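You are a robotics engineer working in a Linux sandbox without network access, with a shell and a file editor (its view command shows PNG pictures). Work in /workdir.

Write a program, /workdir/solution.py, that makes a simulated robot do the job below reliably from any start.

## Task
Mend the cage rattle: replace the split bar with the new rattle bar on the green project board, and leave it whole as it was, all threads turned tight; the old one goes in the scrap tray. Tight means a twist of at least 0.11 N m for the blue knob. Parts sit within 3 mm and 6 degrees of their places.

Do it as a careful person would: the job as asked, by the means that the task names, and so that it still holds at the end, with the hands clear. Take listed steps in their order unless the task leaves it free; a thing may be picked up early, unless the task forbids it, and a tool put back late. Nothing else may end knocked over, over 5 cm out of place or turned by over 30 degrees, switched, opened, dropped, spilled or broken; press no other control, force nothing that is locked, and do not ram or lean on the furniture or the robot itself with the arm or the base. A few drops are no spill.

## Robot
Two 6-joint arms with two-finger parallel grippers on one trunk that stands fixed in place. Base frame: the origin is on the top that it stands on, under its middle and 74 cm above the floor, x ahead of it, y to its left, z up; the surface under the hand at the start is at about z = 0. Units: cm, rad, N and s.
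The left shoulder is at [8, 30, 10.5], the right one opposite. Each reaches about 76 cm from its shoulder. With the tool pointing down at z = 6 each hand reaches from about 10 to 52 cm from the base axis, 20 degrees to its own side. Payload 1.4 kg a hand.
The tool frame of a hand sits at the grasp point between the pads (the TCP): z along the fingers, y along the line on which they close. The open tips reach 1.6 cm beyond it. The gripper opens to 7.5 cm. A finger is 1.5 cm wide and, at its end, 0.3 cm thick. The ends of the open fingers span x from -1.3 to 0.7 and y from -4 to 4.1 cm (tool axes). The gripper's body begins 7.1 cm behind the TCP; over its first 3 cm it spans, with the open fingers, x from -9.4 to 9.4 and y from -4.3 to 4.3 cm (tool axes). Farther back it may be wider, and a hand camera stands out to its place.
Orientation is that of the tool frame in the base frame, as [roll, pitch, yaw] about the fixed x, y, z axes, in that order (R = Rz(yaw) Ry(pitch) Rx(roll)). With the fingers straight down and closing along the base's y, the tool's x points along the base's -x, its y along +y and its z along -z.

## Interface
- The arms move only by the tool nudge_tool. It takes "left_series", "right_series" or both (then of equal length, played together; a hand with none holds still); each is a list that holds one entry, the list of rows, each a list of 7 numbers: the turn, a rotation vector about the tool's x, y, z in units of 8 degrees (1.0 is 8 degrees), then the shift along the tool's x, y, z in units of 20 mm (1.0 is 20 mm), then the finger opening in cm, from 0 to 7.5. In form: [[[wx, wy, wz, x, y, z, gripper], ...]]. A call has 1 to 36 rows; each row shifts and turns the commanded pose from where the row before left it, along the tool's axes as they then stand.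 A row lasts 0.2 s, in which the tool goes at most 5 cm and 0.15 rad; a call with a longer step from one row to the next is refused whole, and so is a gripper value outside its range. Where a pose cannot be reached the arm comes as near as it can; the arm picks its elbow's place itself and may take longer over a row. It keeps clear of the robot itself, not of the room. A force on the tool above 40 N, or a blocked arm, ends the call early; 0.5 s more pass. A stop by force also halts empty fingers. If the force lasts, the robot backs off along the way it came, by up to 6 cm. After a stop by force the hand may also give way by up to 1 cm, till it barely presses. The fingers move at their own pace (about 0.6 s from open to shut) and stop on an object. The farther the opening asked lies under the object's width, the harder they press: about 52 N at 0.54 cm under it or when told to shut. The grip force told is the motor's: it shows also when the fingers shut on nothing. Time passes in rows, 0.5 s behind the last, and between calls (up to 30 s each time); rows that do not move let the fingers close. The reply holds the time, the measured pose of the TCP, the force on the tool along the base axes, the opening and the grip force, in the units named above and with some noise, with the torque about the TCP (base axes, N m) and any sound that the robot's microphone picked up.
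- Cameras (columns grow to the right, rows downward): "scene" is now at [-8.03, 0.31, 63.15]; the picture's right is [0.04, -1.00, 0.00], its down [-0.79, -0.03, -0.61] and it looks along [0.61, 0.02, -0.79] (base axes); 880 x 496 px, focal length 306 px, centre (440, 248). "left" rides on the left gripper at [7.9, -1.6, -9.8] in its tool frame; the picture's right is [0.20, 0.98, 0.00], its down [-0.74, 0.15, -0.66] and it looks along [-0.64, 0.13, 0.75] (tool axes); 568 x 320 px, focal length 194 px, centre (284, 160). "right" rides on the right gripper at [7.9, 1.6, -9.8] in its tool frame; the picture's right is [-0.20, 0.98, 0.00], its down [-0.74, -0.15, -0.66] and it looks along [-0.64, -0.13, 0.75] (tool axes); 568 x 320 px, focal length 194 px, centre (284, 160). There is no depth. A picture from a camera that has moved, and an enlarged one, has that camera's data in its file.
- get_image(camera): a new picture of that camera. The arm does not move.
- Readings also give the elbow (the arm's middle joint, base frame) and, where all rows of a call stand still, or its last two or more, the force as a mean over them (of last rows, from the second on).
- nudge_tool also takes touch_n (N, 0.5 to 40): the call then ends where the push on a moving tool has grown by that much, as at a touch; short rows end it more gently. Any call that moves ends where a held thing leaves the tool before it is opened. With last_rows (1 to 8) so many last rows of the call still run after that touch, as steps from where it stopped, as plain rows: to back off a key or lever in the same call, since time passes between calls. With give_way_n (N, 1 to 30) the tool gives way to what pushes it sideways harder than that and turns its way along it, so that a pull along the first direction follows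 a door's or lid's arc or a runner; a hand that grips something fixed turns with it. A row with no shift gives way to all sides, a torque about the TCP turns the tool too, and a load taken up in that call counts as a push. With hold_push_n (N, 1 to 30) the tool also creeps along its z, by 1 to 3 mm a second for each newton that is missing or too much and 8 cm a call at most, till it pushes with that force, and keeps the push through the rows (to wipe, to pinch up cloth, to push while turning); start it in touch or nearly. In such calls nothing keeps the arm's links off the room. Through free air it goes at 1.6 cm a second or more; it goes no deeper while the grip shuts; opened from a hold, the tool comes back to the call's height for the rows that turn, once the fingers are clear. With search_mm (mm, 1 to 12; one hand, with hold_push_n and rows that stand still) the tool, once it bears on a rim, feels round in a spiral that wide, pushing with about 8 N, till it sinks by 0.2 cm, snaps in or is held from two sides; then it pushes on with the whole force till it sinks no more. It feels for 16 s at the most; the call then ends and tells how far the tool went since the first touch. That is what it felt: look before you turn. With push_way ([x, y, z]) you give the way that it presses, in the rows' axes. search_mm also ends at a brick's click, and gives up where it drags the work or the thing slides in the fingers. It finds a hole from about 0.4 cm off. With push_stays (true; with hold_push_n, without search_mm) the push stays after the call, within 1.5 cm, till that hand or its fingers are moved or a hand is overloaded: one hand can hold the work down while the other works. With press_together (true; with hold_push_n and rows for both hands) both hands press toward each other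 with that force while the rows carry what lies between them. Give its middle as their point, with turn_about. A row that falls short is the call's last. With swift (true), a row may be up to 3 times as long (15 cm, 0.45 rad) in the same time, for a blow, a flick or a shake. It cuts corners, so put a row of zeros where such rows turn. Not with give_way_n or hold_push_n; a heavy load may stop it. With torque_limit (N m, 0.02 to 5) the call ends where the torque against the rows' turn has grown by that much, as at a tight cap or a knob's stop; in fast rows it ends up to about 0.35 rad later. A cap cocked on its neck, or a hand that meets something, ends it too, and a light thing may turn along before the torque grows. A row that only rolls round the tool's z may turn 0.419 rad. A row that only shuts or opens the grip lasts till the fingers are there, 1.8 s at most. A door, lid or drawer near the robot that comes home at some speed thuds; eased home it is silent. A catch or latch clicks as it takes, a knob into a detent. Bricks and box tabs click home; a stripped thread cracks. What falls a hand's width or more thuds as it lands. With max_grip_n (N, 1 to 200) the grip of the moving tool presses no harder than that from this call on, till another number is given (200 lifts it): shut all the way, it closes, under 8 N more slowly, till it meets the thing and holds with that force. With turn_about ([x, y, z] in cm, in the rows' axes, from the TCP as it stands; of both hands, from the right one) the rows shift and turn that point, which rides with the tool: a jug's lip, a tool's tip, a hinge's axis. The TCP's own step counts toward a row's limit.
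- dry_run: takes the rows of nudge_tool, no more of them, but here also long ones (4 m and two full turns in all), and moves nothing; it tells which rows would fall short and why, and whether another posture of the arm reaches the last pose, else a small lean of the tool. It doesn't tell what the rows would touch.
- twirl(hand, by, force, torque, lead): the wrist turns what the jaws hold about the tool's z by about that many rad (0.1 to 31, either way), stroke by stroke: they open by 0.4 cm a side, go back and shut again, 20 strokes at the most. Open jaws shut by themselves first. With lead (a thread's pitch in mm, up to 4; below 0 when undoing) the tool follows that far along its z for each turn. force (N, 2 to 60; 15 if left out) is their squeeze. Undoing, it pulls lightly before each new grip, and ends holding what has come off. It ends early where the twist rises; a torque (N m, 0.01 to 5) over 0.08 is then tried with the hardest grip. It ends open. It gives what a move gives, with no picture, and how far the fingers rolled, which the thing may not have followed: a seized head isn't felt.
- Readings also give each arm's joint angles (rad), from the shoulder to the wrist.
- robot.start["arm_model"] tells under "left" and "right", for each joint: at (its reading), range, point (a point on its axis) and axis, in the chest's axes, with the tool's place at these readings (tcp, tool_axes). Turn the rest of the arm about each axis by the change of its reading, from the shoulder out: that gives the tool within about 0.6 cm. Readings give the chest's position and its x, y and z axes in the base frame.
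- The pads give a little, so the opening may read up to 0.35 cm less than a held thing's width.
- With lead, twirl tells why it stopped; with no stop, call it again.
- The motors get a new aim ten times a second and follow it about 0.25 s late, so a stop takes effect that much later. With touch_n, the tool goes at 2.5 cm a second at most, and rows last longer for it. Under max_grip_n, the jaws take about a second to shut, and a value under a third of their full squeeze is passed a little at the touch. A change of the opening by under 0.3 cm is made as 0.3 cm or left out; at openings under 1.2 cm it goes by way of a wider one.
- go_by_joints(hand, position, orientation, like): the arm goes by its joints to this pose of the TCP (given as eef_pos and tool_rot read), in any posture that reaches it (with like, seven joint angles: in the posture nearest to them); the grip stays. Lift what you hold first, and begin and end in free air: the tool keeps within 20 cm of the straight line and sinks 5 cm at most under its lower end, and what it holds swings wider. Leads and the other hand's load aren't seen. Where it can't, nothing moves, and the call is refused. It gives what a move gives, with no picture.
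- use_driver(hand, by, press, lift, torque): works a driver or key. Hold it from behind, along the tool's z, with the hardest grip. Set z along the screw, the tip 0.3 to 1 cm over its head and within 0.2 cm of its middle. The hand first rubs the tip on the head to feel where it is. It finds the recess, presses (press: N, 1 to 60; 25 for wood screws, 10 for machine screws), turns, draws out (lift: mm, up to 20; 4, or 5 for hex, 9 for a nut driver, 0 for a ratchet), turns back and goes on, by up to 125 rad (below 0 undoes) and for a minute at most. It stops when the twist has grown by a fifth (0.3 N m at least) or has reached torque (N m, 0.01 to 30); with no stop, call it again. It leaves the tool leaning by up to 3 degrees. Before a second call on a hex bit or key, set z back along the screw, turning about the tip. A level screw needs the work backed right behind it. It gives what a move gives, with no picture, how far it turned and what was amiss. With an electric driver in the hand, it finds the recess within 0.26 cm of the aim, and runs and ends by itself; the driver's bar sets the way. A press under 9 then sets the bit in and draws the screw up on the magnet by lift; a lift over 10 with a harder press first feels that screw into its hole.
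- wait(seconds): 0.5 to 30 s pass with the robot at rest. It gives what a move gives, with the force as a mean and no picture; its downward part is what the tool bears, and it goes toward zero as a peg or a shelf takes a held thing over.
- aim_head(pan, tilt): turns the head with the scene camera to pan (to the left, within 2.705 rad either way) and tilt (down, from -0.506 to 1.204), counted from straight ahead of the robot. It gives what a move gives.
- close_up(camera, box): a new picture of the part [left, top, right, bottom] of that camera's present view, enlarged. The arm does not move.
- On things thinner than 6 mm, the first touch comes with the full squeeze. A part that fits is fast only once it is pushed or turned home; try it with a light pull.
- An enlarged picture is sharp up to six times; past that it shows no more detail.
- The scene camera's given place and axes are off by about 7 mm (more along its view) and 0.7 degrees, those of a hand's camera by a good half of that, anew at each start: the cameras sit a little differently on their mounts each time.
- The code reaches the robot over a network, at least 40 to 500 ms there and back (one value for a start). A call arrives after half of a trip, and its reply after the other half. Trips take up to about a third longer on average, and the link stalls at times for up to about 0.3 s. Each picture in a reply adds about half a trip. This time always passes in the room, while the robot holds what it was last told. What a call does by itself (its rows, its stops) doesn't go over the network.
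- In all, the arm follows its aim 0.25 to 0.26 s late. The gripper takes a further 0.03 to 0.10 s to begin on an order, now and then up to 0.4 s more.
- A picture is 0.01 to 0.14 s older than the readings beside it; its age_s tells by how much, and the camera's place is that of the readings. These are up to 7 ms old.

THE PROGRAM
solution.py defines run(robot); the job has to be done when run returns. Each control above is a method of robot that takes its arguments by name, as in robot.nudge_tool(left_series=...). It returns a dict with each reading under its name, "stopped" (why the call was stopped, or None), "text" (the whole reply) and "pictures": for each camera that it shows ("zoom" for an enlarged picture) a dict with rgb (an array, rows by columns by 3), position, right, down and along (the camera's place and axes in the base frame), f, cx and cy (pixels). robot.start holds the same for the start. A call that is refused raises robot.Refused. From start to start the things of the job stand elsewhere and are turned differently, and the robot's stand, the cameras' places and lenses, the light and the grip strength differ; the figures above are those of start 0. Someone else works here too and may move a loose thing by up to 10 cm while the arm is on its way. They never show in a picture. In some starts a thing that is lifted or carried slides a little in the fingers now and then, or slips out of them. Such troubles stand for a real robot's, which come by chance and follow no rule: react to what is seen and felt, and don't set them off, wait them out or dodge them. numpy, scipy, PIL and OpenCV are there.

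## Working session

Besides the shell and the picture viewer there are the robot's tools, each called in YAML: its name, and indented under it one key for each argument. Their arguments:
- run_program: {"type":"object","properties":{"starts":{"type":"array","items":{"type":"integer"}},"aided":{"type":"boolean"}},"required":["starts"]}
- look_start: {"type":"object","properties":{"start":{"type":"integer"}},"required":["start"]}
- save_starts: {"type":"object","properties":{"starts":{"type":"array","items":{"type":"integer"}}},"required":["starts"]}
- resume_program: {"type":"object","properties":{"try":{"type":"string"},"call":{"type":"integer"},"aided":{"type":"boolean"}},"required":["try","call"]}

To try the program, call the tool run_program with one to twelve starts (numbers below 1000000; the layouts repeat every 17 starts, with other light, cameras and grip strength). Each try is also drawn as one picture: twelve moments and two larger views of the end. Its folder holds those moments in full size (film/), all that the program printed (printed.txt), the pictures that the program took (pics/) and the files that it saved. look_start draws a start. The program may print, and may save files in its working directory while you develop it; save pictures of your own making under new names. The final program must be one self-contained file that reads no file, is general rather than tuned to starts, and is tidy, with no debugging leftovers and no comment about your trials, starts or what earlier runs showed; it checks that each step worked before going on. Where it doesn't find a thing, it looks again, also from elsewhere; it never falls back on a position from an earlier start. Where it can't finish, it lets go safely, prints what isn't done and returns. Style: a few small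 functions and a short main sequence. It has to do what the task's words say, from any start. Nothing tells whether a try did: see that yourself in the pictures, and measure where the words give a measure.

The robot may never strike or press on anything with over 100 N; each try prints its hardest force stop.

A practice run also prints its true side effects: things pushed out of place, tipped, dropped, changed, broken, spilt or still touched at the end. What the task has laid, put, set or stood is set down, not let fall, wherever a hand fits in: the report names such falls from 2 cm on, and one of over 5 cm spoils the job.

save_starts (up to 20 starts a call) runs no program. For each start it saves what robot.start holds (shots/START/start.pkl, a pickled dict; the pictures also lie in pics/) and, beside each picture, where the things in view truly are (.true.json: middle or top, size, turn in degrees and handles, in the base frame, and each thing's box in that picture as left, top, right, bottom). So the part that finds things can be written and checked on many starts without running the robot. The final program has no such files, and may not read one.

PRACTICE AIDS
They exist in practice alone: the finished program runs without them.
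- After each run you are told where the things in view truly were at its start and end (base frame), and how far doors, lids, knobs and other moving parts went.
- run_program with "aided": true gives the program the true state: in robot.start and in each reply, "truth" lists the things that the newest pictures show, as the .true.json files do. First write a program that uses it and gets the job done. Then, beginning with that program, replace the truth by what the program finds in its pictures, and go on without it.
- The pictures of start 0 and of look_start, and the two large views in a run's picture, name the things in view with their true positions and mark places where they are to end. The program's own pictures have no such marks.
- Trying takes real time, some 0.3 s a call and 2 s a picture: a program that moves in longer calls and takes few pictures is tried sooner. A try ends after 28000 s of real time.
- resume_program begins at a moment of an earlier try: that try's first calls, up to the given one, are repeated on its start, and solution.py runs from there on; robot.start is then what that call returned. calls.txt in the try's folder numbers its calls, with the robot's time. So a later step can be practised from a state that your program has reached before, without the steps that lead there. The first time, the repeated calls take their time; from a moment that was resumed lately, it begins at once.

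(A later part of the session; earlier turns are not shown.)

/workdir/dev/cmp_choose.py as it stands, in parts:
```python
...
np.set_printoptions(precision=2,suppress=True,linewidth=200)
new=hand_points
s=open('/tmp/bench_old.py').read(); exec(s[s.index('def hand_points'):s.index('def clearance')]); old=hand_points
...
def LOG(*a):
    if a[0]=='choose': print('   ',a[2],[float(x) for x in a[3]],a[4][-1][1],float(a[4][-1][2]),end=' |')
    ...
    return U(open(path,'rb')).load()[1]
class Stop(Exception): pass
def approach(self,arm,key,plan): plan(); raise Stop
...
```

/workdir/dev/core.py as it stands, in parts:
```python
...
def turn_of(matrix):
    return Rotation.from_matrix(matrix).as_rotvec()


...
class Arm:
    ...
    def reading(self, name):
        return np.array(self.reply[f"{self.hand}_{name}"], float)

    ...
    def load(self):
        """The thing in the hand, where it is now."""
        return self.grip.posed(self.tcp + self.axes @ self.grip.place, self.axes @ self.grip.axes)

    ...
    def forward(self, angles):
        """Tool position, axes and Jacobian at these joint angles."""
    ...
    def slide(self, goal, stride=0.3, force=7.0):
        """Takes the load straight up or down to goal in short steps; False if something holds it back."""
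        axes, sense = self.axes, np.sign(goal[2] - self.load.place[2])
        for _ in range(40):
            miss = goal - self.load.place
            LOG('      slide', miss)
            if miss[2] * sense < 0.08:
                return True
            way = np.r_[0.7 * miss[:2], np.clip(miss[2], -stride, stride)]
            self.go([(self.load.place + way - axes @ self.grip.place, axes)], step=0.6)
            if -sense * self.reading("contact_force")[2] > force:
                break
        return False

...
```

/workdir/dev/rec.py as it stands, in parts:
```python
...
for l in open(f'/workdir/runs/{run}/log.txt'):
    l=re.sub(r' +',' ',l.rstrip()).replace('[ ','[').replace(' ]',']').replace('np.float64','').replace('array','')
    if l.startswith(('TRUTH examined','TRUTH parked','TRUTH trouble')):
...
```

View /tmp/m.png

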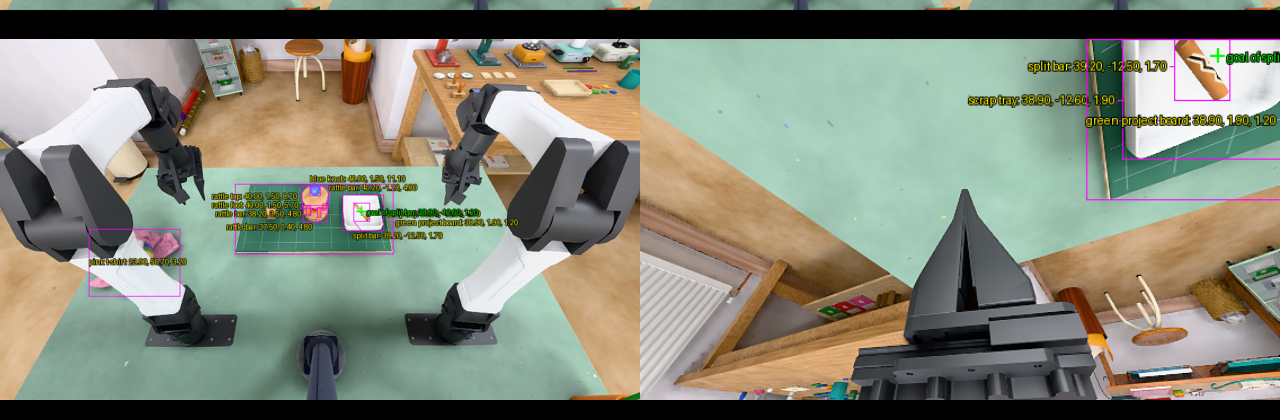

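```bash
cd /workdir && f(){ grep -v -E "register|nudge|TRUTH|slide" runs/$1/log.txt | grep -m$3 -B$2 "^TROUBLE $4" | sed -E 's/ +/ /g; s/np.float64//g; s/array//g; s/ M \[[^]]*\]//' | cut -c1-${5:-200}; echo; }; f 055_start24 6 1 scrap; f 055_start26 4 2 take_knob 330; f 055_start37 5 1 take_knob 150; grep -B30 "^TROUBLE put_knob" runs/055_start38/log.txt | grep -E "^(RISE|SNUG|l t|r t)" | sed -E 's/ +/ /g' | cut -c1-150 | tail -8; grep -E "^(RISE|HOLD|TROUBLE)" runs/055_start38/log.txt | tail -42 | awk '{printf "%s %.2f %s; ",substr($1,1,1),$2,$3}'
```

```text
r t 423.9 p [40.31 1.93 8.55] yaw 17 z [0.27 0.08] F [-5.2 -4.6 -1.9] w 0.88 31.4 oF [-0.2, -0.4, 0.0]
r t 425.3 p [40.2 1.98 8.98] yaw 17 z [0.27 0.08] F [3.2 2.2 3.7] w 0.88 30.9 oF [-1.4, -0.6, -0.2]
r t 426.5 p [40.02 1.84 9.36] yaw 17 z [0.27 0.07] F [-1.1 -1.8 -3.2] w 0.88 31.5 oF [-0.5, 0.0, -0.1]
r t 427.7 p [40.09 1.69 9.8 ] yaw 17 z [0.27 0.07] F [2.2 1.2 0.7] w 0.88 31.9 oF [-1.6, 1.2, 0.0]
r t 428.9 p [40.11 1.75 10.44] yaw 17 z [0.27 0.08] F [-5.2 -4.7 -2. ] w 0.88 32.1 oF [-0.3, 0.7, -0.4]
travel right [40.11 1.75 10.44] [43.61 1.76 10.44] 10.4
TROUBLE scrap_split_bar the right arm cannot reach that far

l t 297.0 p [36.61 1.44 12.76] yaw 19 z [0.25 0.1 ] F [-5. 5.3 1.4] w 2.68 39.0 oF [0.0, 0.4, 23.8]
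l t 298.2 p [36.6 1.43 12.8 ] yaw 19 z [0.25 0.1 ] F [-6.2 4.9 -3.9] w 2.68 39.2 oF [-0.7, -0.7, 23.5]
l t 299.4 p [36.52 1.38 12.87] yaw 19 z [0.25 0.1 ] F [ 4.8 -4.7 0.3] w 2.68 39.8 oF [-0.2, -0.2, 22.8]
l t 300.4 p [36.52 1.38 12.87] yaw 19 z [0.25 0.1 ] F [ 4.7 -4. 0.9] w 2.68 39.5 ['left hand out of reach, approached as far as the arm can: row 2 (row 2: joint 4 at its end (1 is at the shoulder); short by 0.4 cm and 0.017 rad)'] oF [-0.7, -0.1, 24.4]
TROUBLE take_knob_off the left arm was stopped on its way (out of reach)
CHECKPOINT trouble0 182
l t 301.6 p [36.56 1.47 13.02] yaw 19 z [0.25 0.1 ] F [-1.6 1.4 -1.5] w 4.37 0.0 oF [-0.6, -0.8, 23.8]
l t 302.6 p [36.31 1.79 12.94] yaw 19 z [0.24 0.1 ] F [ 4.7 -4.6 1.7] w 4.37 0.1 ['left hand out of reach, approached as far as the arm can: row 2 (row 2: joint 4 at its end (1 is at the shoulder); short by 0.6 cm and 0.0 rad)'] oF [-1.4, -0.6, 24.2]
TROUBLE take_knob_off the left arm was stopped on its way (out of reach)

choose left None (2.1, 0.67, (1.39)) [(([21.02, 12.76, 4.21]), -49, (0.28)), (([21.02, 12.76, 2.71]), -49, (0.28)), (([21.02, 12.76, 6.71]), -49, (0.2
travel left [28.82 2.95 13.3 ] [21.02 12.76 4.21] 14.0
l t 355.5 p [20.91 12.72 4.45] yaw -49 z [ 0.19 -0.2 ] F [-0.3 -0.2 1.3] w 2.71 0.1 oF [-0.2, 0.4, 24.8]
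 load knob [21.1 12.59 1.25] d [-0.16 0.05 -1.44] axis [-7.56 8.03] share 0.84
l t 356.8 p [21.13 12.64 4.63] yaw -49 z [ 0.21 -0.21] F [-1.6 0.5 2.7] w 0.0 7.5 stopped in row 1 (left hand): the held thing left the tool; the comm
TROUBLE take_knob_off the left arm was stopped on its way (stopped in row 1 (left hand): the held thing left the tool; the commanded pose is now the m

l t 714.4 p [35.03 -2.54 12.43] yaw -108 z [-0.06 -0.24] F [-2.4 4.1 -0.5] M [-0.01 0.04 0.08] w 2.52 34.9 oF [-0.9, -0.4, 4.4]
l t 715.8 p [35.01 -2.55 12.49] yaw -108 z [-0.07 -0.24] F [-3.5 5.2 -2.8] M [-0.04 -0.01 0.01] w 2.52 35.0 oF [0.2, -0.4, 5.4]
l t 717.2 p [35.05 -2.5 12.56] yaw -108 z [-0.06 -0.25] F [-1.2 1.1 -2.3] M [ 0.04 0.03 -0.02] w 2.52 35.3 oF [-0.2, -0.6, 4.5]
l t 718.5 p [34.96 -2.41 12.72] yaw -108 z [-0.06 -0.24] F [-3.3 4. -9.6] M [ 0.06 -0.12 -0.03] w 2.52 34.9 oF [0.7, 0.1, 4.7]
l t 721.0 p [34.86 -2.44 12.46] yaw -107 z [-0.07 -0.25] F [-1.8 2.9 -6.1] M [ 0.07 -0.07 -0.04] w 2.52 35.3 oF [-0.5, -0.6, 3.8]
l t 722.2 p [34.71 -2.46 12.42] yaw -107 z [-0.08 -0.25] F [-0.3 0. -1.7] M [0.06 0.02 0.01] w 4.44 0.1 oF [0.8, -1.1, 3.3]
l t 727.5 p [34.27 -2.7 12.57] yaw 11 z [0.29 0.05] F [ 0.9 -0.8 1. ] M [-0.04 0.03 -0.08] w 4.44 0.1 oF [-0.4, 0.5, 5.1]
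RISE 2.49 0.564
R 2.46 0.039; R 2.45 0.089; R 2.43 0.115; R 2.42 0.15; R 2.42 0.195; R 2.42 0.219; R 2.42 0.253; R 2.43 0.292; R 2.43 0.321; R 2.43 0.349; R 2.43 0.386; R 2.43 0.419; R 2.40 0.441; R 2.41 0.479; R 2.41 0.511; R 2.41 0.546; R 2.40 0.595; H 2.60 [-0.5; R 2.49 0.564; T 0.00 the; H 2.42 [-0.4; R 2.38 0.558; R 2.37 0.529; R 2.39 0.495; R 2.41 0.46; R 2.39 0.425; R 2.41 0.389; R 2.41 0.356; R 2.42 0.319; R 2.42 0.294; R 2.42 0.266; R 2.42 0.223; R 2.41 0.195; R 2.42 0.166; R 2.44 0.119; R 2.41 0.069; R 2.42 0.032; R 2.42 0.04; R 2.44 0.033; R 2.45 0.021; R 2.45 0.017; R 2.42 0.007; 
```

```bash
cd /workdir && grep "^choose left knob" runs/055_start26/log.txt | sed -E 's/ +/ /g; s/np.float64//g; s/array//g' | cut -c1-110; awk '/CHECKPOINT fit_new_bar/{f=1} f' runs/055_start38/log.txt | awk '/^TROUBLE/{exit} {print}' | grep -E "^(l t|r t|HOLD|HOME|CHECK|  refresh rattle)" | sed -E 's/ +/ /g; s/ M \[[^]]*\]//; s/ z \[[^]]*\]//' | cut -c1-140 | awk '/^l t/{n=split($0,a," "); v=a[n]+0; if (v<p-2.5||v>p+2.5) print; p=v; next} /refresh/{if ($4!=q) {k++; if(k%3==0) print}; q=$4; next} /^r t/{next} {print}' | head -30
```

```text
choose left knob (0.6, 0.22, -0.84) [(([37.4 , 2.26, 11.96]), -102, (0.3)), (([37.26, 2.25, 11.96]), -72, (0.3
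choose left knob (0.6, 0.14, -0.77) [(([37.38, 2.26, 11.93]), -102, (0.4)), (([37.18, 2.25, 11.93]), -72, (0.4
choose left knob (0.52, 0.16, -0.77) [(([37.42, 2.2 , 11.93]), -102, (0.4)), (([37.22, 2.19, 11.93]), -72, (0.
choose left knob (5.87, 0.65, (0.0)) [(([26.86, 20.87, 6.23]), -24, (0.4)), (([26.86, 20.87, 2.73]), -24, (0.4
CHECKPOINT fit_new_bar 311
HOLD 2.6019468811181414 [-0.5 -0.3 22.1]
l t 591.3 p [26.48 5.29 7.51] yaw -7 F [-0.1 3.4 -1.4] w 4.58 0.0 oF [-0.2, 0.0, 22.5]
 refresh rattle [34.86 -2.79 0.8 ] d [ 0.02 -0.01 0. ] yaw 2.0 tilt 0.0 share 0.92
HOME [ 0.05 -0.04 0.11]
CHECKPOINT put_top_back 387
l t 694.7 p [34.72 -2.9 12.68] yaw 11 F [-2.5 2. -2.9] w 2.52 34.4 oF [1.2, 0.1, 4.0]
HOME [ 0.07 -0.05 0.59]
 refresh rattle [34.68 -2.55 0.8 ] d [-0.13 0.14 0. ] yaw 2.6 tilt 0.0 share 0.77
```

```bash
cd /workdir && grep -v -E "register|nudge|TRUTH" runs/055_start38/log.txt | grep -B5 -A1 "^l t 694.7" | sed -E 's/ +/ /g; s/ M \[[^]]*\]//' | cut -c1-220; grep -E "^TRUTH (stroke|put|fit|finish|trouble)" runs/055_start38/log.txt | grep -o "foot [^;]*" | uniq | tail -8 | tr '\n' ' '
```

```text
l t 691.6 p [34.75 -2.8 12.66] yaw 11 z [0.24 0.07] F [ 3.1 -4.4 2.8] w 2.52 34.9 oF [-0.7, 0.3, 22.5]
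 slide [ 0.07 -0.09 0.44]
 refresh rattle [34.87 -2.78 0.8 ] d [-0.01 0.01 0. ] yaw 1.8 tilt 0.0 share 0.76
 load knob [34.81 -2.8 10.7 ] d [ 0.17 -0.01 -0.14] axis [ 0.16 -1.5 ] share 0.82
 slide [0.06 0.02 0.25]
l t 694.7 p [34.72 -2.9 12.68] yaw 11 z [0.25 0.07] F [-2.5 2. -2.9] w 2.52 34.4 oF [1.2, 0.1, 4.0]
 slide [-0.09 0.02 0.16]
foot [34.9  -4.08  5.6 ] y101 t0 foot [35.   -4.08  5.6 ] y101 t0 foot [34.9  -4.08  5.6 ] y100 t0 foot [35.   -4.08  5.6 ] y100 t0 foot [35.1  -4.08  5.6 ] y100 t0 foot [35.2  -4.08  5.6 ] y99 t0 foot [35.1  -4.08  5.6 ] y99 t0 foot [35.1  -4.08  5.7 ] y99 t0 
```

```bash
cd /workdir && awk '/^l t 694.7/{f=1} f' runs/055_start38/log.txt | awk '/^RISE/{n++} n<2' | grep -E "^(r t|HOLD|TROUBLE|find rattle|  refresh rattle|travel)" | sed -E 's/ +/ /g; s/ M \[[^]]*\]//; s/ z \[[^]]*\]//' | cut -c1-120 | head -40; grep -n "^r t" runs/055_start38/log.txt | awk '$3>570 && $3<600' | tail -3 | sed -E 's/ +/ /g' | cut -c1-160; awk '$2>688 && $2<696' runs/055_start38/calls.txt | tr '\n' ';'
```

```text
 refresh rattle [34.81 -2.69 0.8 ] d [-0.06 0.09 0. ] yaw 3.6 tilt 0.0 share 0.68
 refresh rattle [34.68 -2.55 0.8 ] d [-0.13 0.14 0. ] yaw 2.6 tilt 0.0 share 0.77
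TROUBLE put_knob_back the right hand has lost its hold on the foot
travel left [34.48 -2.55 12.61] [32.98 32.01 15. ] 16.1
r t 738.2 p [32.51 -9.12 14.16] yaw -32 F [ 0.9 1.6 -1.6] w 0.0 46.6 oF [2.0, -0.2, 1.1]
travel right [32.51 -9.12 14.16] [ 32.98 -31.99 15. ] 14.2
r t 742.4 p [ 32.94 -31.88 14.88] yaw -16 F [-2.9 1.3 -2.2] w 0.0 46.0 oF [1.2, -0.2, 0.9]
find rattle 0 [34.79 -2.71 0.8 ] yaw -8.8 [0. 0. 1.] 0.11
find rattle 1 [34.8 -3.97 0.8 ] yaw 10.3 [0. 0. 1.] 0.95
r t 747.5 p [ 32.95 -31.91 14.9 ] yaw -16 F [-2.1 0.6 -1.5] w 0.0 46.1 {'max_grip_n': 40} oF [1.3, -0.2, 0.2]
travel right [ 32.95 -31.91 14.9 ] [ 32.25 -11.22 7.62] 7.6
r t 751.2 p [ 31.99 -11.45 7.14] yaw -24 F [ 3.4 -0.2 1.2] w 0.0 46.6 oF [0.7, 0.6, 1.2]
 refresh rattle [34.79 -3.95 0.8 ] d [-0.02 0.02 0. ] yaw 10.6 tilt 0.0 share 0.84
r t 753.5 p [32.95 -9.2 5.46] yaw -26 F [-0.9 -1.5 1.2] w 0.0 46.0 oF [1.6, 0.3, -0.1]
r t 755.8 p [33.98 -7.47 4.04] yaw -25 F [-0.8 -2. 0.8] w 0.0 46.1 oF [1.0, -0.7, 0.3]
r t 757.6 p [34.01 -7.43 3.28] yaw -25 F [ 0.3 -0.5 3.4] w 0.0 46.2 oF [1.2, 0.5, 0.9]
r t 759.6 p [33.99 -7.57 2.89] yaw -25 F [-0.8 -0.8 14.1] w 0.0 45.7 oF [1.0, 0.5, 0.2]
r t 761.6 p [33.71 -7.71 2.61] yaw -25 F [ 2. -0.3 17.2] w 0.0 45.8 oF [0.4, -0.5, 0.6]
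r t 763.4 p [33.74 -7.94 2.31] yaw -26 F [ 1. 2.6 18. ] w 0.0 46.1 oF [0.4, 0.4, 0.9]
r t 765.0 p [33.65 -7.91 2.15] yaw -26 F [-0.4 -0.5 22.7] w 0.0 45.6 oF [0.3, 0.1, 0.3]
 refresh rattle [34.8 -3.93 0.8 ] d [0.02 0.02 0. ] yaw 10.3 tilt 0.0 share 0.71
HOLD 2.4218596889327086 [-0.4 -0.5 22.7]
travel left [33.05 31.86 14.86] [34.53 -3.98 16.02] 15.6
 refresh rattle [34.81 -3.97 0.8 ] d [ 0. -0.03 0. ] yaw 10.7 tilt 0.0 share 0.88
 refresh rattle [34.8 -3.94 0.8 ] d [-0. 0.02 0. ] yaw 10.2 tilt 0.0 share 0.77
546:r t 582.2 p [33.42 -6.39 2.86] yaw -34 z [0.42 0.62] F [-2.9 -1.8 13.5] M [ 0.08 -0.16 -0.08] w 0.0 46.2 oF [-0.7, -0.5, -0.9]
547:r t 584.4 p [32.86 -6.68 2.29] yaw -35 z [0.4 0.6] F [ 4.4 3.2 15.5] M [ 0.29 -0.22 0. ] w 0.0 45.5 oF [-0.7, -0.4, 0.4]
548:r t 586.2 p [32.89 -6.77 2.11] yaw -35 z [0.4 0.6] F [-0.5 -0.3 22.1] M [ 0.29 -0.26 0.03] w 0.0 45.9 oF [-1.0, 0.1, -0.2]
401 688.8 s nudge_tool;402 690.2 s nudge_tool;403 691.6 s nudge_tool;404 691.9 s get_image;405 692.9 s get_image;406 694.7 s nudge_tool;
```

```bash
cd /workdir && awk '/^l t 691.6/{f=1} f' runs/055_start38/log.txt | awk '/^r t 742/{exit} {print}' | grep -E "register|^r t|RISE|GAP" | sed -E 's/ +/ /g' | cut -c1-130; ls runs/055_start38/pics/*right.png | awk -F/ '{split($4,a,"_"); if (a[1]>425 && a[1]<480) print $0}' | while read p; do echo -n "$(basename $p) "; python3 -c "import json,sys; print(json.load(open('${p%.png}.json'))['position'])"; done
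```

```text
 register [-0.17 -0.1 -0.07] [ 0.15 -0.03 -0.12] 1465 0.95
 register [-0.49 -0.32 -1.04] [-1.36 1.73 -0.08] 1489 0.98
 register [0.04 0.01 0.13] [-0.09 -0.18 -0.03] 1459 0.94
 register [ 0.06 -0.09 0.06] [ 0. 0.08 -0.08] 1478 0.97
 register [-0.07 -0.02 -0.23] [-0.32 0.58 0.23] 1189 0.92
 register [-0.05 0.02 -0.1 ] [0.04 0.01 0.08] 1485 0.98
GAP 0.51 [34.81 -2.59 10.67] [34.72 -2.61 7.46] [ 0.39 -0.17] [34.89 -2.59 10.6 ]
 register [0.21 0.14 0.04] [ 0.28 -0.38 -0.02] 1401 0.95
 register [ 0. -0.01 0.02] [ 0.01 -0.01 -0.01] 1490 0.98
RISE 2.49 0.564
r t 738.2 p [32.51 -9.12 14.16] yaw -32 z [0.5 0.78] F [ 0.9 1.6 -1.6] M [ 0. -0.02 -0.06] w 0.0 46.6 oF [2.0, -0.2, 1.1]
437_right.png [22.07, -7.39, 9.54]
442_right.png [22.38, -7.17, 10.16]
454_right.png [22.29, -7.18, 10.15]
462_right.png [22.25, -7.19, 10.28]
467_right.png [22.25, -7.18, 10.22]
```

```bash
cd /workdir && cat > dev/holdgap.py <<'EOF'
import sys,glob
s=open('/workdir/dev/cmp_choose.py').read(); exec(s[:s.index("new=hand_points")]+s[s.index("def LOG"):s.index("class Stop")])
for ck in sorted(glob.glob('/workdir/runs/0[45][57]_*/ck_put_top_back.pkl')+glob.glob('/workdir/runs/055_*/ck_take_knob_off.pkl')):
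    a=load(ck).right
    (p,A,_),(q,B,_)=a.forward(a.aimed),a.forward(a.angles)
    print(ck[14:25],ck[29:32],'%.2f'%np.linalg.norm(p-q),'%.3f'%np.linalg.norm(turn_of(A@B.T)),'%.0f'%a.reading('contact_force')[2],end=' | ')
EOF
python3 dev/holdgap.py; echo; grep -n "joints allow" -r dev/*.py | head -3; python3 - <<'EOF'
import pickle
print(pickle.load(open('/workdir/shots/0/start.pkl','rb'))['text'][-300:])
EOF
```

```text
047_start20 put 9.87 0.387 24 | 047_start21 put 7.10 0.296 22 | 047_start22 put 8.95 0.349 22 | 047_start23 put 6.77 0.289 22 | 047_start25 put 7.57 0.308 21 | 047_start27 put 6.55 0.285 22 | 055_start24 put 7.58 0.296 20 | 055_start24 tak 0.28 0.012 -2 | 055_start26 put 9.09 0.356 25 | 055_start26 tak 8.69 0.352 23 | 055_start28 put 6.26 0.265 21 | 055_start28 tak 7.33 0.286 20 | 055_start29 put 7.66 0.306 22 | 055_start29 tak 8.15 0.319 22 | 055_start30 put 8.36 0.331 24 | 055_start30 tak 8.17 0.326 23 | 055_start31 put 8.34 0.330 24 | 055_start31 tak 0.17 0.011 -2 | 055_start32 put 7.39 0.303 22 | 055_start32 tak 8.67 0.343 23 | 055_start34 put 9.73 0.385 24 | 055_start34 tak 9.66 0.382 24 | 055_start37 put 9.16 0.360 23 | 055_start37 tak 0.19 0.016 -2 | 055_start38 put 7.68 0.314 22 | 055_start38 tak 7.99 0.327 23 | 
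dev/dbg.py:7:    extra=[l[:400] for l in r['text'].split('\n') if not l.startswith(('left_','right_','chest','head','t:')) and 'joints allow' not in l]
dev/dbg_v5.py:7:    extra=[l[:400] for l in r['text'].split('\n') if not l.startswith(('left_','right_','chest','head','t:')) and 'joints allow' not in l]
 [0.01, -0.02, 0.0]
right_grip_width: 7.5
right_finger_force: 0.1
right_joint angles: [0.003, 0.433, 0.0, 1.272, 1.429, 1.562, 0.014]
right_elbow: [19.11, -29.89, 34.52]
chest position: [-0.02, -0.0, 10.51]
chest axes: [[1.0, 0.0, 0.0], [0.0, 1.0, 0.0], [0.0, 0.0, 1.0]]
head pan, tilt: [0.04, 0.915]
```

```bash
cd /workdir; wc -l dev/*.py solution.py; cat dev/build.sh; cat dev/core.py
```

```text
   274 dev/bench.py
   184 dev/bench_v4.py
   223 dev/bench_v5.py
    25 dev/cmp_choose.py
   462 dev/core.py
   446 dev/core_v4.py
   448 dev/core_v5.py
    29 dev/crack_data.py
    23 dev/crack_eval.py
    22 dev/crack_eval2.py
    82 dev/dbg.py
    60 dev/dbg_v5.py
    15 dev/e1.py
    43 dev/e10.py
    23 dev/e11.py
    17 dev/e12.py
    18 dev/e13.py
    21 dev/e14.py
    36 dev/e15.py
    27 dev/e16.py
    17 dev/e17.py
    10 dev/e18.py
    15 dev/e19.py
    18 dev/e2.py
    23 dev/e20.py
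     8 dev/e21.py
     9 dev/e22.py
    28 dev/e23.py
    13 dev/e3.py
    33 dev/e4.py
    10 dev/e5.py
    13 dev/e6.py
    28 dev/e7.py
    23 dev/e8.py
    20 dev/e9.py
    21 dev/ex.py
    63 dev/grid0.py
     6 dev/holdgap.py
   666 dev/job.py
   482 dev/job_v4.py
   665 dev/job_v5.py
    31 dev/kin.py
    59 dev/lib0.py
     8 dev/mont.py
    36 dev/off.py
    17 dev/off2.py
    16 dev/rec.py
   196 dev/see.py
   169 dev/see_v4.py
   178 dev/see_v5.py
    15 dev/snug.py
    13 dev/t1.py
    19 dev/t10.py
     6 dev/t11.py
    20 dev/t12.py
    18 dev/t13.py
    44 dev/t14.py
    16 dev/t15.py
    23 dev/t16.py
    14 dev/t17.py
    16 dev/t18.py
    17 dev/t19.py
    46 dev/t2.py
    48 dev/t20.py
    22 dev/t21.py
    37 dev/t22.py
    19 dev/t3.py
    20 dev/t4.py
    12 dev/t5.py
    16 dev/t6.py
    13 dev/t7.py
     8 dev/t8.py
    11 dev/t9.py
    11 dev/tight.py
  1681 solution.py
  7524 total
#!/bin/bash
# build.sh [checkpoint] [python snippet]
cd /workdir/dev; cat core.py see.py bench.py dbg.py job.py > ../solution.py
if [ -n "$1" ]; then echo "RESUME='$(base64 -w0 ../runs/$1)'" >> ../solution.py; fi
echo "$2" >> ../solution.py
python3 -m py_compile ../solution.py; python3 -m pyflakes ../solution.py 2>/dev/null | head
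import collections
import contextlib
import copy
import functools
import itertools

import cv2
import numpy as np
from scipy.ndimage import gaussian_filter1d, map_coordinates
from scipy.optimize import least_squares
from scipy.spatial.transform import Rotation

UP = np.array([0.0, 0.0, 1.0])

# Sizes of the things in cm; heights count from the table.
BOARD_Z = 0.8
BOARD_HALF = np.array([13.0, 22.0])
GRID_STEP, GRID_COUNT = np.array([4.915, 4.957]), np.array([2, 4])
PLAY = np.array([0.001, 0.003, 0.0, 0.002, 0.008, 0.009, 0.009])
STIFFNESS = np.array([300.0, 300.0, 300.0, 300.0, 11.0, 11.0, 11.0])
FINGERTIP = np.array([0.65, 3.985, 1.56])


class Trouble(Exception):
    """A step did not work."""


# ---------------------------------------------------------------- geometry

def turn(vector):
    return Rotation.from_rotvec(vector).as_matrix()


def turn_of(matrix):
    return Rotation.from_matrix(matrix).as_rotvec()


def heading(angle):
    return np.array([np.cos(angle), np.sin(angle), 0.0])


def bearing(vector):
    return float(np.arctan2(vector[1], vector[0]))


def wrap(angle, period=2 * np.pi):
    return (angle + period / 2) % period - period / 2


def unit(vector):
    return vector / np.linalg.norm(vector, axis=-1, keepdims=True)


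def at(point, z):
    return np.array([point[0], point[1], z], float)


def flat(vector):
    return float(np.hypot(vector[0], vector[1]))


def pointing_down(yaw, lean=0.0):
    """Tool axes: closing line level, camera looking along yaw, fingers leaning that way."""
    return turn(yaw * UP) @ turn([0, -lean, 0]) @ np.diag([-1.0, 1.0, -1.0])


def yaw_of(axes):
    """The heading of a tool, as pointing_down takes it."""
    return bearing(axes[:, 1]) - np.pi / 2


class View:
    """A picture and the pose of the camera that took it."""

    def __init__(self, picture):
        self.rgb, self.f, self.tones = picture["rgb"], picture["f"], {}
        self.middle = np.array([picture["cx"], picture["cy"]], float)
        self.eye = np.array(picture["position"], float)
        u, _, v = np.linalg.svd(np.array([picture["right"], picture["down"], picture["along"]]).T)
        self.axes = u @ v

    def posed(self, eye, axes):
        other = copy.copy(self)
        other.eye, other.axes = eye, axes
        return other

    def moved(self, change, pivot):
        rotation = turn(change[3:])
        return self.posed(pivot + rotation @ (self.eye - pivot) + change[:3], rotation @ self.axes)

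    def pixels(self, points):
        local = (np.asarray(points, float) - self.eye) @ self.axes
        return self.middle + self.f * local[..., :2] / np.maximum(local[..., 2:], 1e-3)

    def scale(self, point):
        """Pixels to the cm at that point."""
        return self.f / max((point - self.eye) @ self.axes[:, 2], 5.0)

    def rays(self, pixels):
        xy = (np.asarray(pixels, float) - self.middle) / self.f
        return xy @ self.axes[:, :2].T + self.axes[:, 2]

    def ground(self, pixels, z):
        rays = self.rays(pixels)
        return self.eye + rays * ((z - self.eye[2]) / np.minimum(rays[..., 2:], -1e-3))

    def box(self, point, half_width):
        height, width = self.rgb.shape[:2]
        half = np.array([1.0, height / width]) * min(half_width, width / 2)
        centre = np.clip(self.pixels(point), half, [width, height] - half)
        return [int(round(x)) for x in (*(centre - half), *(centre + half))]


# ---------------------------------------------------------------- the board's grid

def greenness(rgb):
    """How much greener than red each spot is; zero where it is not green at all."""
    red, green, blue = np.moveaxis(cv2.medianBlur(rgb, 7).astype(np.float32) + 2, -1, 0)
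    return np.log(green / red) * (green > 1.06 * np.maximum(red, blue)) * (green > 24)


def board_points(view):
    """Points of the table's plane that show the board's deep green rather than the table's pale one."""
    green = greenness(view.rgb)[::3, ::3]
    points = view.ground(np.moveaxis(np.indices(green.shape)[::-1], 0, -1) * 3.0 + 0.5, BOARD_Z)
    green = np.uint8(400 * np.minimum(green, 0.6)) * (np.linalg.norm(points, axis=-1) < 75)
    level = cv2.threshold(np.r_[green[green > 0], np.uint8(40)], 0, 1, cv2.THRESH_OTSU)[0]
    deep = cv2.morphologyEx(np.uint8(green > level), cv2.MORPH_OPEN, np.ones((2, 2), np.uint8))
    _, labels = cv2.connectedComponents(deep)
    return points[labels == np.argmax(np.bincount(labels.ravel(), minlength=2)[1:]) + 1]


def grid_marks(view):
    """Points on the thin pale lines of the board, with the lines' normals."""
    background = cv2.medianBlur(view.rgb, 9)
    inside = cv2.erode(np.uint8(greenness(background) > 0.25), np.ones((7, 7), np.uint8)) > 0
    grey = cv2.GaussianBlur(view.rgb.mean(2).astype(np.float32), (0, 0), 1.0)
    gx, gy = cv2.Sobel(grey, -1, 1, 0) / 8, cv2.Sobel(grey, -1, 0, 1) / 8
    xx, xy, yy = (cv2.Sobel(grey, -1, i, 2 - i) / 4 for i in (2, 1, 0))
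    bend = (xx + yy) / 2 - np.hypot((xx - yy) / 2, xy)
    angle = 0.5 * np.arctan2(2 * xy, xx - yy) + np.pi / 2
    normal = np.dstack([np.cos(angle), np.sin(angle)])
    offset = -(gx * normal[..., 0] + gy * normal[..., 1]) / np.minimum(bend, -1e-3)
    found = inside & (bend < -1.3) & (np.abs(offset) < 0.55) & (grey > background.mean(2) + 3)
    marks = np.argwhere(found)[:, ::-1] + 0.5 + offset[found, None] * normal[found]
    steep = view.rays(marks)[:, 2] < -0.2
    return marks[steep], normal[found][steep]


class Board:
    """The project board. Its printed grid ties all cameras to one frame."""

    def __init__(self, centre, yaw):
        self.centre, self.axes = at(centre, BOARD_Z), turn(yaw * UP)

    @classmethod
    def seen_in(cls, view):
        """The board as its outline shows it, or None if no whole board is in the picture."""
        points = board_points(view)[:, :2].astype(np.float32)
        if len(points) < 100:
            return None
        centre, size, degrees = cv2.minAreaRect(points)
        if np.abs(np.sort(size) - 2 * BOARD_HALF).max() > 3:
            return None
        return cls(centre, wrap(np.radians(degrees + 90 * (size[0] > size[1])), np.pi))

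    def local(self, points):
        return ((points - self.centre) @ self.axes)[..., :2]

    def world(self, xy):
        return self.centre + np.asarray(xy, float) @ self.axes[:, :2].T

    def holds(self, points, margin=0.0):
        return (np.abs(self.local(points)) < BOARD_HALF - margin).all(-1)

    def misses(self, view, marks, normals):
        """How many pixels each mark lies off the nearest grid line of its direction."""
        here, along, across = (self.local(view.ground(marks + step, BOARD_Z))
                               for step in (0, normals[:, ::-1] * [1, -1], normals))
        row, axis = np.arange(len(marks)), np.argmin(np.abs(along - here), axis=1)
        value = here[row, axis]
        line = np.clip(np.round(value / GRID_STEP[axis]), -GRID_COUNT[axis], GRID_COUNT[axis]) * GRID_STEP[axis]
        miss = (value - line) / np.maximum(np.abs(across - here)[row, axis], 1e-3)
        return np.where(np.abs(here[row, 1 - axis]) > BOARD_HALF[1 - axis] - 0.4, 30.0, miss)

    def register(self, view, pivot, wide=False):
        """The view with its camera moved so that the grid fits, or None."""
        marks, normals = grid_marks(view)
        if len(marks) < 200:
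            return None
        scale = np.array([1, 1, 1, 0.05, 0.05, 0.05])
        few = slice(None, None, max(1, len(marks) // 400))
        green = view.pixels(board_points(view))

        def settle(shift):
            change = prior = np.r_[shift, 0, 0, 0.0]
            for width in (8.0, 3.0, 1.0):
                change = least_squares(
                    lambda x: np.r_[self.misses(view.moved(x, pivot), marks[few], normals[few]), (x - prior) / scale],
                    change, loss="cauchy", f_scale=width, x_scale=scale, max_nfev=10).x
            return change

        def merit(change):
            moved = view.moved(change, pivot)
            spill = np.sum(~self.holds(moved.ground(green, BOARD_Z), -0.7)) / max(len(green), 1)
            return np.mean(np.abs(self.misses(moved, marks, normals)) < 1) - min(3 * spill, 0.3 + spill / 10)

        steps = (-1.7, 0.0, 1.7) if wide else (0.0,)
        change = max((settle([x, y, 0]) for x in steps for y in steps), key=merit)
        cells = [change + np.r_[self.axes[:, :2] @ (GRID_STEP * [x, y]), 0, 0, 0] for x in (-1, 0, 1) for y in (-1, 0, 1)]
        change = max(cells, key=lambda x: merit(x) - 0.01 * np.linalg.norm(x[:3]))
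        change = least_squares(lambda x: self.misses(view.moved(x, pivot), marks, normals),
                               change, loss="cauchy", f_scale=0.4, x_scale=scale).x
        LOG('  register', change[:3], np.degrees(change[3:]), len(marks), round(merit(change), 2))
        if merit(change) > 0.55 and np.linalg.norm(change[3:]) < 0.25:
            return view.moved(change, pivot)
        return None if wide else self.register(view, pivot, wide=True)


# ---------------------------------------------------------------- the arms

def fingertip_pixel(view, guess):
    """The end of the dark finger that comes up from the bottom of the picture near guess."""
    height, width = view.rgb.shape[:2]
    left, top = np.maximum(guess - [80, 90], 0).astype(int)
    right, bottom = np.minimum(guess + [80, 90], [width, height]).astype(int)
    light = cv2.GaussianBlur(view.rgb.max(2).astype(np.float32), (0, 0), 0.7)[top:bottom, left:right]
    dark = light < 0.5 * (np.percentile(light, 3) + np.percentile(light, 70))
    _, labels = cv2.connectedComponents(dark.astype(np.uint8))
    rows, columns = np.nonzero(labels == np.argmax(np.bincount(labels[-1], minlength=2)[1:]) + 1)
    if len(rows) < 200 or not 4 < rows.min() < len(light) - 8:
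        return None
    column = columns[rows < rows.min() + 5].mean()
    profile = light[rows.min() - 4:rows.min() + 6, int(round(column))]
    row = rows.min() - 4 + np.sum((profile - profile[-1]) / max(profile[0] - profile[-1], 1.0))
    return np.array([left + column + 0.5, top + row])


class Arm:
    """One arm. Poses are true ones: the readings, set right by what its camera last saw of the grid."""

    def __init__(self, robot, hand, readings):
        self.robot, self.hand, self.reply = robot, hand, readings
        self.model = robot.start["arm_model"][hand]
        self.chest = np.array(robot.start["chest position"])
        self.base = at(self.chest + self.model["point"][0], 0.0)
        self.opening = 7.5
        self.shift, self.twist, self.mount = np.zeros(3), np.eye(3), np.zeros(3)
        self.aimed, self.located, self.grip, self.other = self.angles, False, None, None

    def reading(self, name):
        return np.array(self.reply[f"{self.hand}_{name}"], float)

    @property
    def read_axes(self):
        return Rotation.from_euler("xyz", self.reading("tool_rot")).as_matrix()

    @property
    def tcp(self):
        return self.reading("eef_pos") + self.shift

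    @property
    def axes(self):
        return self.twist @ self.read_axes

    @property
    def width(self):
        return float(self.reading("grip_width"))

    @property
    def load(self):
        """The thing in the hand, where it is now."""
        return self.grip.posed(self.tcp + self.axes @ self.grip.place, self.axes @ self.grip.axes)

    def hold(self, thing):
        self.grip = thing.posed((thing.place - self.tcp) @ self.axes, self.axes.T @ thing.axes)

    def facing(self, point):
        return bearing(point - self.base)

    def forward(self, angles):
        """Tool position, axes and Jacobian at these joint angles."""
        rotation, offset, joints = np.eye(3), self.chest.copy(), []
        for angle, zero, point, axis in zip(angles, *(self.model[key] for key in ("at", "point", "axis"))):
            joints.append((rotation @ point + offset, rotation @ axis))
            step = cv2.Rodrigues(np.array(axis) * (angle - zero))[0]
            rotation, offset = rotation @ step, offset + rotation @ (point - step @ point)
        tcp = rotation @ self.model["tcp"] + offset
        points, axes = np.array(joints).transpose(1, 0, 2)
        return tcp, rotation @ np.array(self.model["tool_axes"]).T, np.hstack([np.cross(axes, tcp - points), axes]).T

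    def solve(self, tcp, axes, angles=None):
        """Joint angles for a pose, whatever their ranges; None if the arm is too short."""
        tcp, axes = tcp - self.shift, self.twist.T @ axes
        if angles is None:
            angles, aim = np.array(self.model["at"]), self.facing(tcp)
            angles[0] += aim * self.model["axis"][0][2]
            angles[6] += wrap(yaw_of(axes) - aim) * np.sign(self.model["axis"][6][2])
        for _ in range(30):
            here, facing, jacobian = self.forward(angles)
            error = np.r_[tcp - here, 20 * turn_of(axes @ facing.T)]
            if np.abs(error).max() < 0.003:
                return angles
            step = np.linalg.pinv(jacobian) @ (error / [1, 1, 1, 20, 20, 20])
            angles = angles + step * min(1.0, 0.4 / np.abs(step).max())
        return None

    def slack(self, tcp, axes):
        """How far (rad) the nearest joint stays from its end in this pose; below zero if too far or too near."""
        angles = self.solve(tcp, axes)
        if angles is None or flat(tcp - 15 * axes[:, 2] - self.base) < 10:
            return -1.0
        low, high = np.array(self.model["range"]).T
        return float(np.minimum(angles - low, high - angles)[high > low].min())

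    def eased(self, tcp, axes):
        """The pose, leaning outward as far as it takes to spare the wrist."""
        hinge = np.cross(heading(self.facing(tcp)), UP)
        leaning = (turn(lean * hinge) @ axes for lean in np.arange(0, 0.9, 0.08))
        return tcp, next((other for other in leaning if self.slack(tcp, other) > 0.06), axes)

    def toward(self, tcp, axes, share):
        """The pose that share of the way to this one, the tool turning round by way of straight ahead."""
        yaws = [self.facing(point) + wrap(yaw_of(way) - self.facing(point)) for point, way in ((self.tcp, self.axes), (tcp, axes))]
        first, last = turn(-yaws[0] * UP) @ self.axes, turn(-yaws[1] * UP) @ axes
        leaning = turn(share * turn_of(last @ first.T)) @ first
        return self.tcp + share * (tcp - self.tcp), turn(np.interp(share, (0, 1), yaws) * UP) @ leaning

    @property
    def angles(self):
        return self.solve(self.tcp, self.axes, self.reading("joint angles"))

    def aim(self, aims, step=2.5, swing=0.13, rest=0, **options):
        """Leads the motors' aim through these joint angles."""
        rows = []
        for first, second in zip([self.aimed] + aims, aims):
            (p, a), (q, b) = self.forward(first)[:2], self.forward(second)[:2]
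            way, spin = a.T @ (q - p), turn_of(a.T @ b)
            count = int(np.ceil(max(1, np.linalg.norm(way) / step, np.linalg.norm(spin) / swing)))
            rows += [[*(spin / count / np.radians(8)), *(turn(-spin * k / count) @ way / count / 2), self.opening]
                     for k in range(count)]
        stopped = self.play(rows + [[0] * 6 + [self.opening]] * rest, **options)
        self.aimed = self.angles if stopped else aims[-1]
        return stopped

    def follow(self, poses, step=2.5, swing=0.12, **options):
        """Moves through poses, aiming each joint ahead by its play; tells why it stopped early, if it did."""
        here, facing, path = self.tcp, self.axes, [self.angles]
        for tcp, axes in poses:
            way, spin = tcp - here, turn_of(facing.T @ axes)
            count = int(np.ceil(max(1, np.linalg.norm(way) / step, np.linalg.norm(spin) / swing)))
            for share in np.arange(1, count + 1) / count:
                path.append(self.solve(here + share * way, facing @ turn(share * spin), path[-1]))
                if path[-1] is None:
                    raise Trouble(f"the {self.hand} arm cannot reach that far")
            here, facing = tcp, axes
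        aims, lag, anchor = [], np.clip(self.aimed - path[0], -PLAY, PLAY), path[0]
        for angles in path[1:]:
            moving = np.abs(angles - anchor) > 0.002
            lag, anchor = np.where(moving, PLAY * np.sign(angles - anchor), lag), np.where(moving, angles, anchor)
            aims += [angles + lag] if aims else [path[0] + lag, angles + lag]
        stopped = self.aim(aims, step + 0.8, swing + 0.025, **options)
        self.aimed = np.clip(self.aimed, self.angles - PLAY, self.angles + PLAY)
        return stopped

    def nudge(self, point, goal, within=0.08, tries=4):
        """Brings a point that rides with the tool to a goal close by, correcting what friction leaves over."""
        local, axes = (point - self.tcp) @ self.axes, self.axes
        for _ in range(tries):
            miss = goal - self.tcp - self.axes @ local
            LOG('      nudge', miss)
            if np.linalg.norm(miss * [1, 1, 0.5]) < within:
                break
            self.go([(goal - 0.15 * miss - axes @ local, axes)], step=0.5)

    def slide(self, goal, stride=0.3, force=7.0):
        """Takes the load straight up or down to goal in short steps; False if something holds it back."""
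        axes, sense = self.axes, np.sign(goal[2] - self.load.place[2])
        for _ in range(40):
            miss = goal - self.load.place
            LOG('      slide', miss)
            if miss[2] * sense < 0.08:
                return True
            way = np.r_[0.7 * miss[:2], np.clip(miss[2], -stride, stride)]
            self.go([(self.load.place + way - axes @ self.grip.place, axes)], step=0.6)
            if -sense * self.reading("contact_force")[2] > force:
                break
        return False

    def press(self, force, offset=0.0):
        """Bears with this force (N, base axes) on what the tool touches, offset cm beyond its TCP."""
        for _ in range(6):
            missing = force + self.reading("contact_force")
            if missing @ unit(force) < 2:
                return True
            missing *= min(1.0, 10 / np.linalg.norm(missing))
            torques = self.forward(self.angles)[2].T @ np.r_[missing, np.cross(offset * self.axes[:, 2], missing)] / 100
            if self.aim([self.aimed + torques / STIFFNESS], swing=0.05, rest=3):
                break
        return False

    def play(self, rows, **options):
        """Plays rows and tells why they stopped early, if they did. A stop leaves both arms aimed at where they are."""
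        for first in range(0, len(rows), 36):
            series = [[[float(x) for x in row] for row in rows[first:first + 36]]]
            self.reply.update(self.robot.nudge_tool(**{f"{self.hand}_series": series}, **options))
            TRACE(self, options)
            if self.reply["stopped"]:
                self.aimed, self.other.aimed = self.angles, self.other.angles
                return self.reply["stopped"]
            if "out of reach" in self.reply["text"]:
                return "out of reach"
        return None

    def fingers(self, opening, **options):
        self.opening = opening
        self.play([[0] * 6 + [opening]], **options)

    def as_read(self, picture):
        """The view of a hand picture with the camera's place on the gripper and the arm's error put right."""
        view = View(picture)
        eye = self.tcp + self.twist @ (view.eye - self.reading("eef_pos")) + self.axes @ self.mount
        return view.posed(eye, self.twist @ view.axes)

    def picture(self):
        self.reply.update(self.robot.get_image(camera=self.hand))
        return self.as_read(self.reply["pictures"][self.hand])

    def close_up(self, view, point, half_width):
        box = view.box(point, half_width)
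        return self.as_read(self.robot.close_up(camera=self.hand, box=box)["pictures"]["zoom"])

    def find_fingers(self):
        """Measures from the open fingertips where the camera truly sits on the gripper."""
        tips = self.tcp + (FINGERTIP * [[1, -1, 1], [1, 1, 1]]) @ self.axes.T
        view = self.close_up(self.picture(), tips.mean(0), 100)
        seen = [fingertip_pixel(view, guess) for guess in view.pixels(tips)]
        if any(pixel is None for pixel in seen):
            return False
        fit = least_squares(lambda x: (view.pixels(tips - self.axes @ x) - seen).ravel(), np.zeros(3))
        LOG('mount', self.hand, fit.x, fit.fun)
        if np.abs(fit.fun).max() > 4 or np.linalg.norm(fit.x) > 3:
            return False
        self.mount = self.mount + fit.x
        return True

    def locate(self, board):
        """Takes a picture and learns from the grid in it where the hand truly is."""
        view = self.picture()
        true = board.register(view, self.tcp, wide=not self.located)
        if true is None:
            return None
        correction = true.axes @ view.axes.T
        self.shift = self.shift + true.eye + correction @ (self.tcp - view.eye) - self.tcp
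        self.twist, self.located = turn(turn_of(correction @ self.twist)), True
        return true

    def go(self, poses, **options):
        """Moves through poses in free air."""
        stopped = self.follow(poses, **{"rest": 1, **options})
        if stopped:
            raise Trouble(f"the {self.hand} arm was stopped on its way ({stopped})")
```

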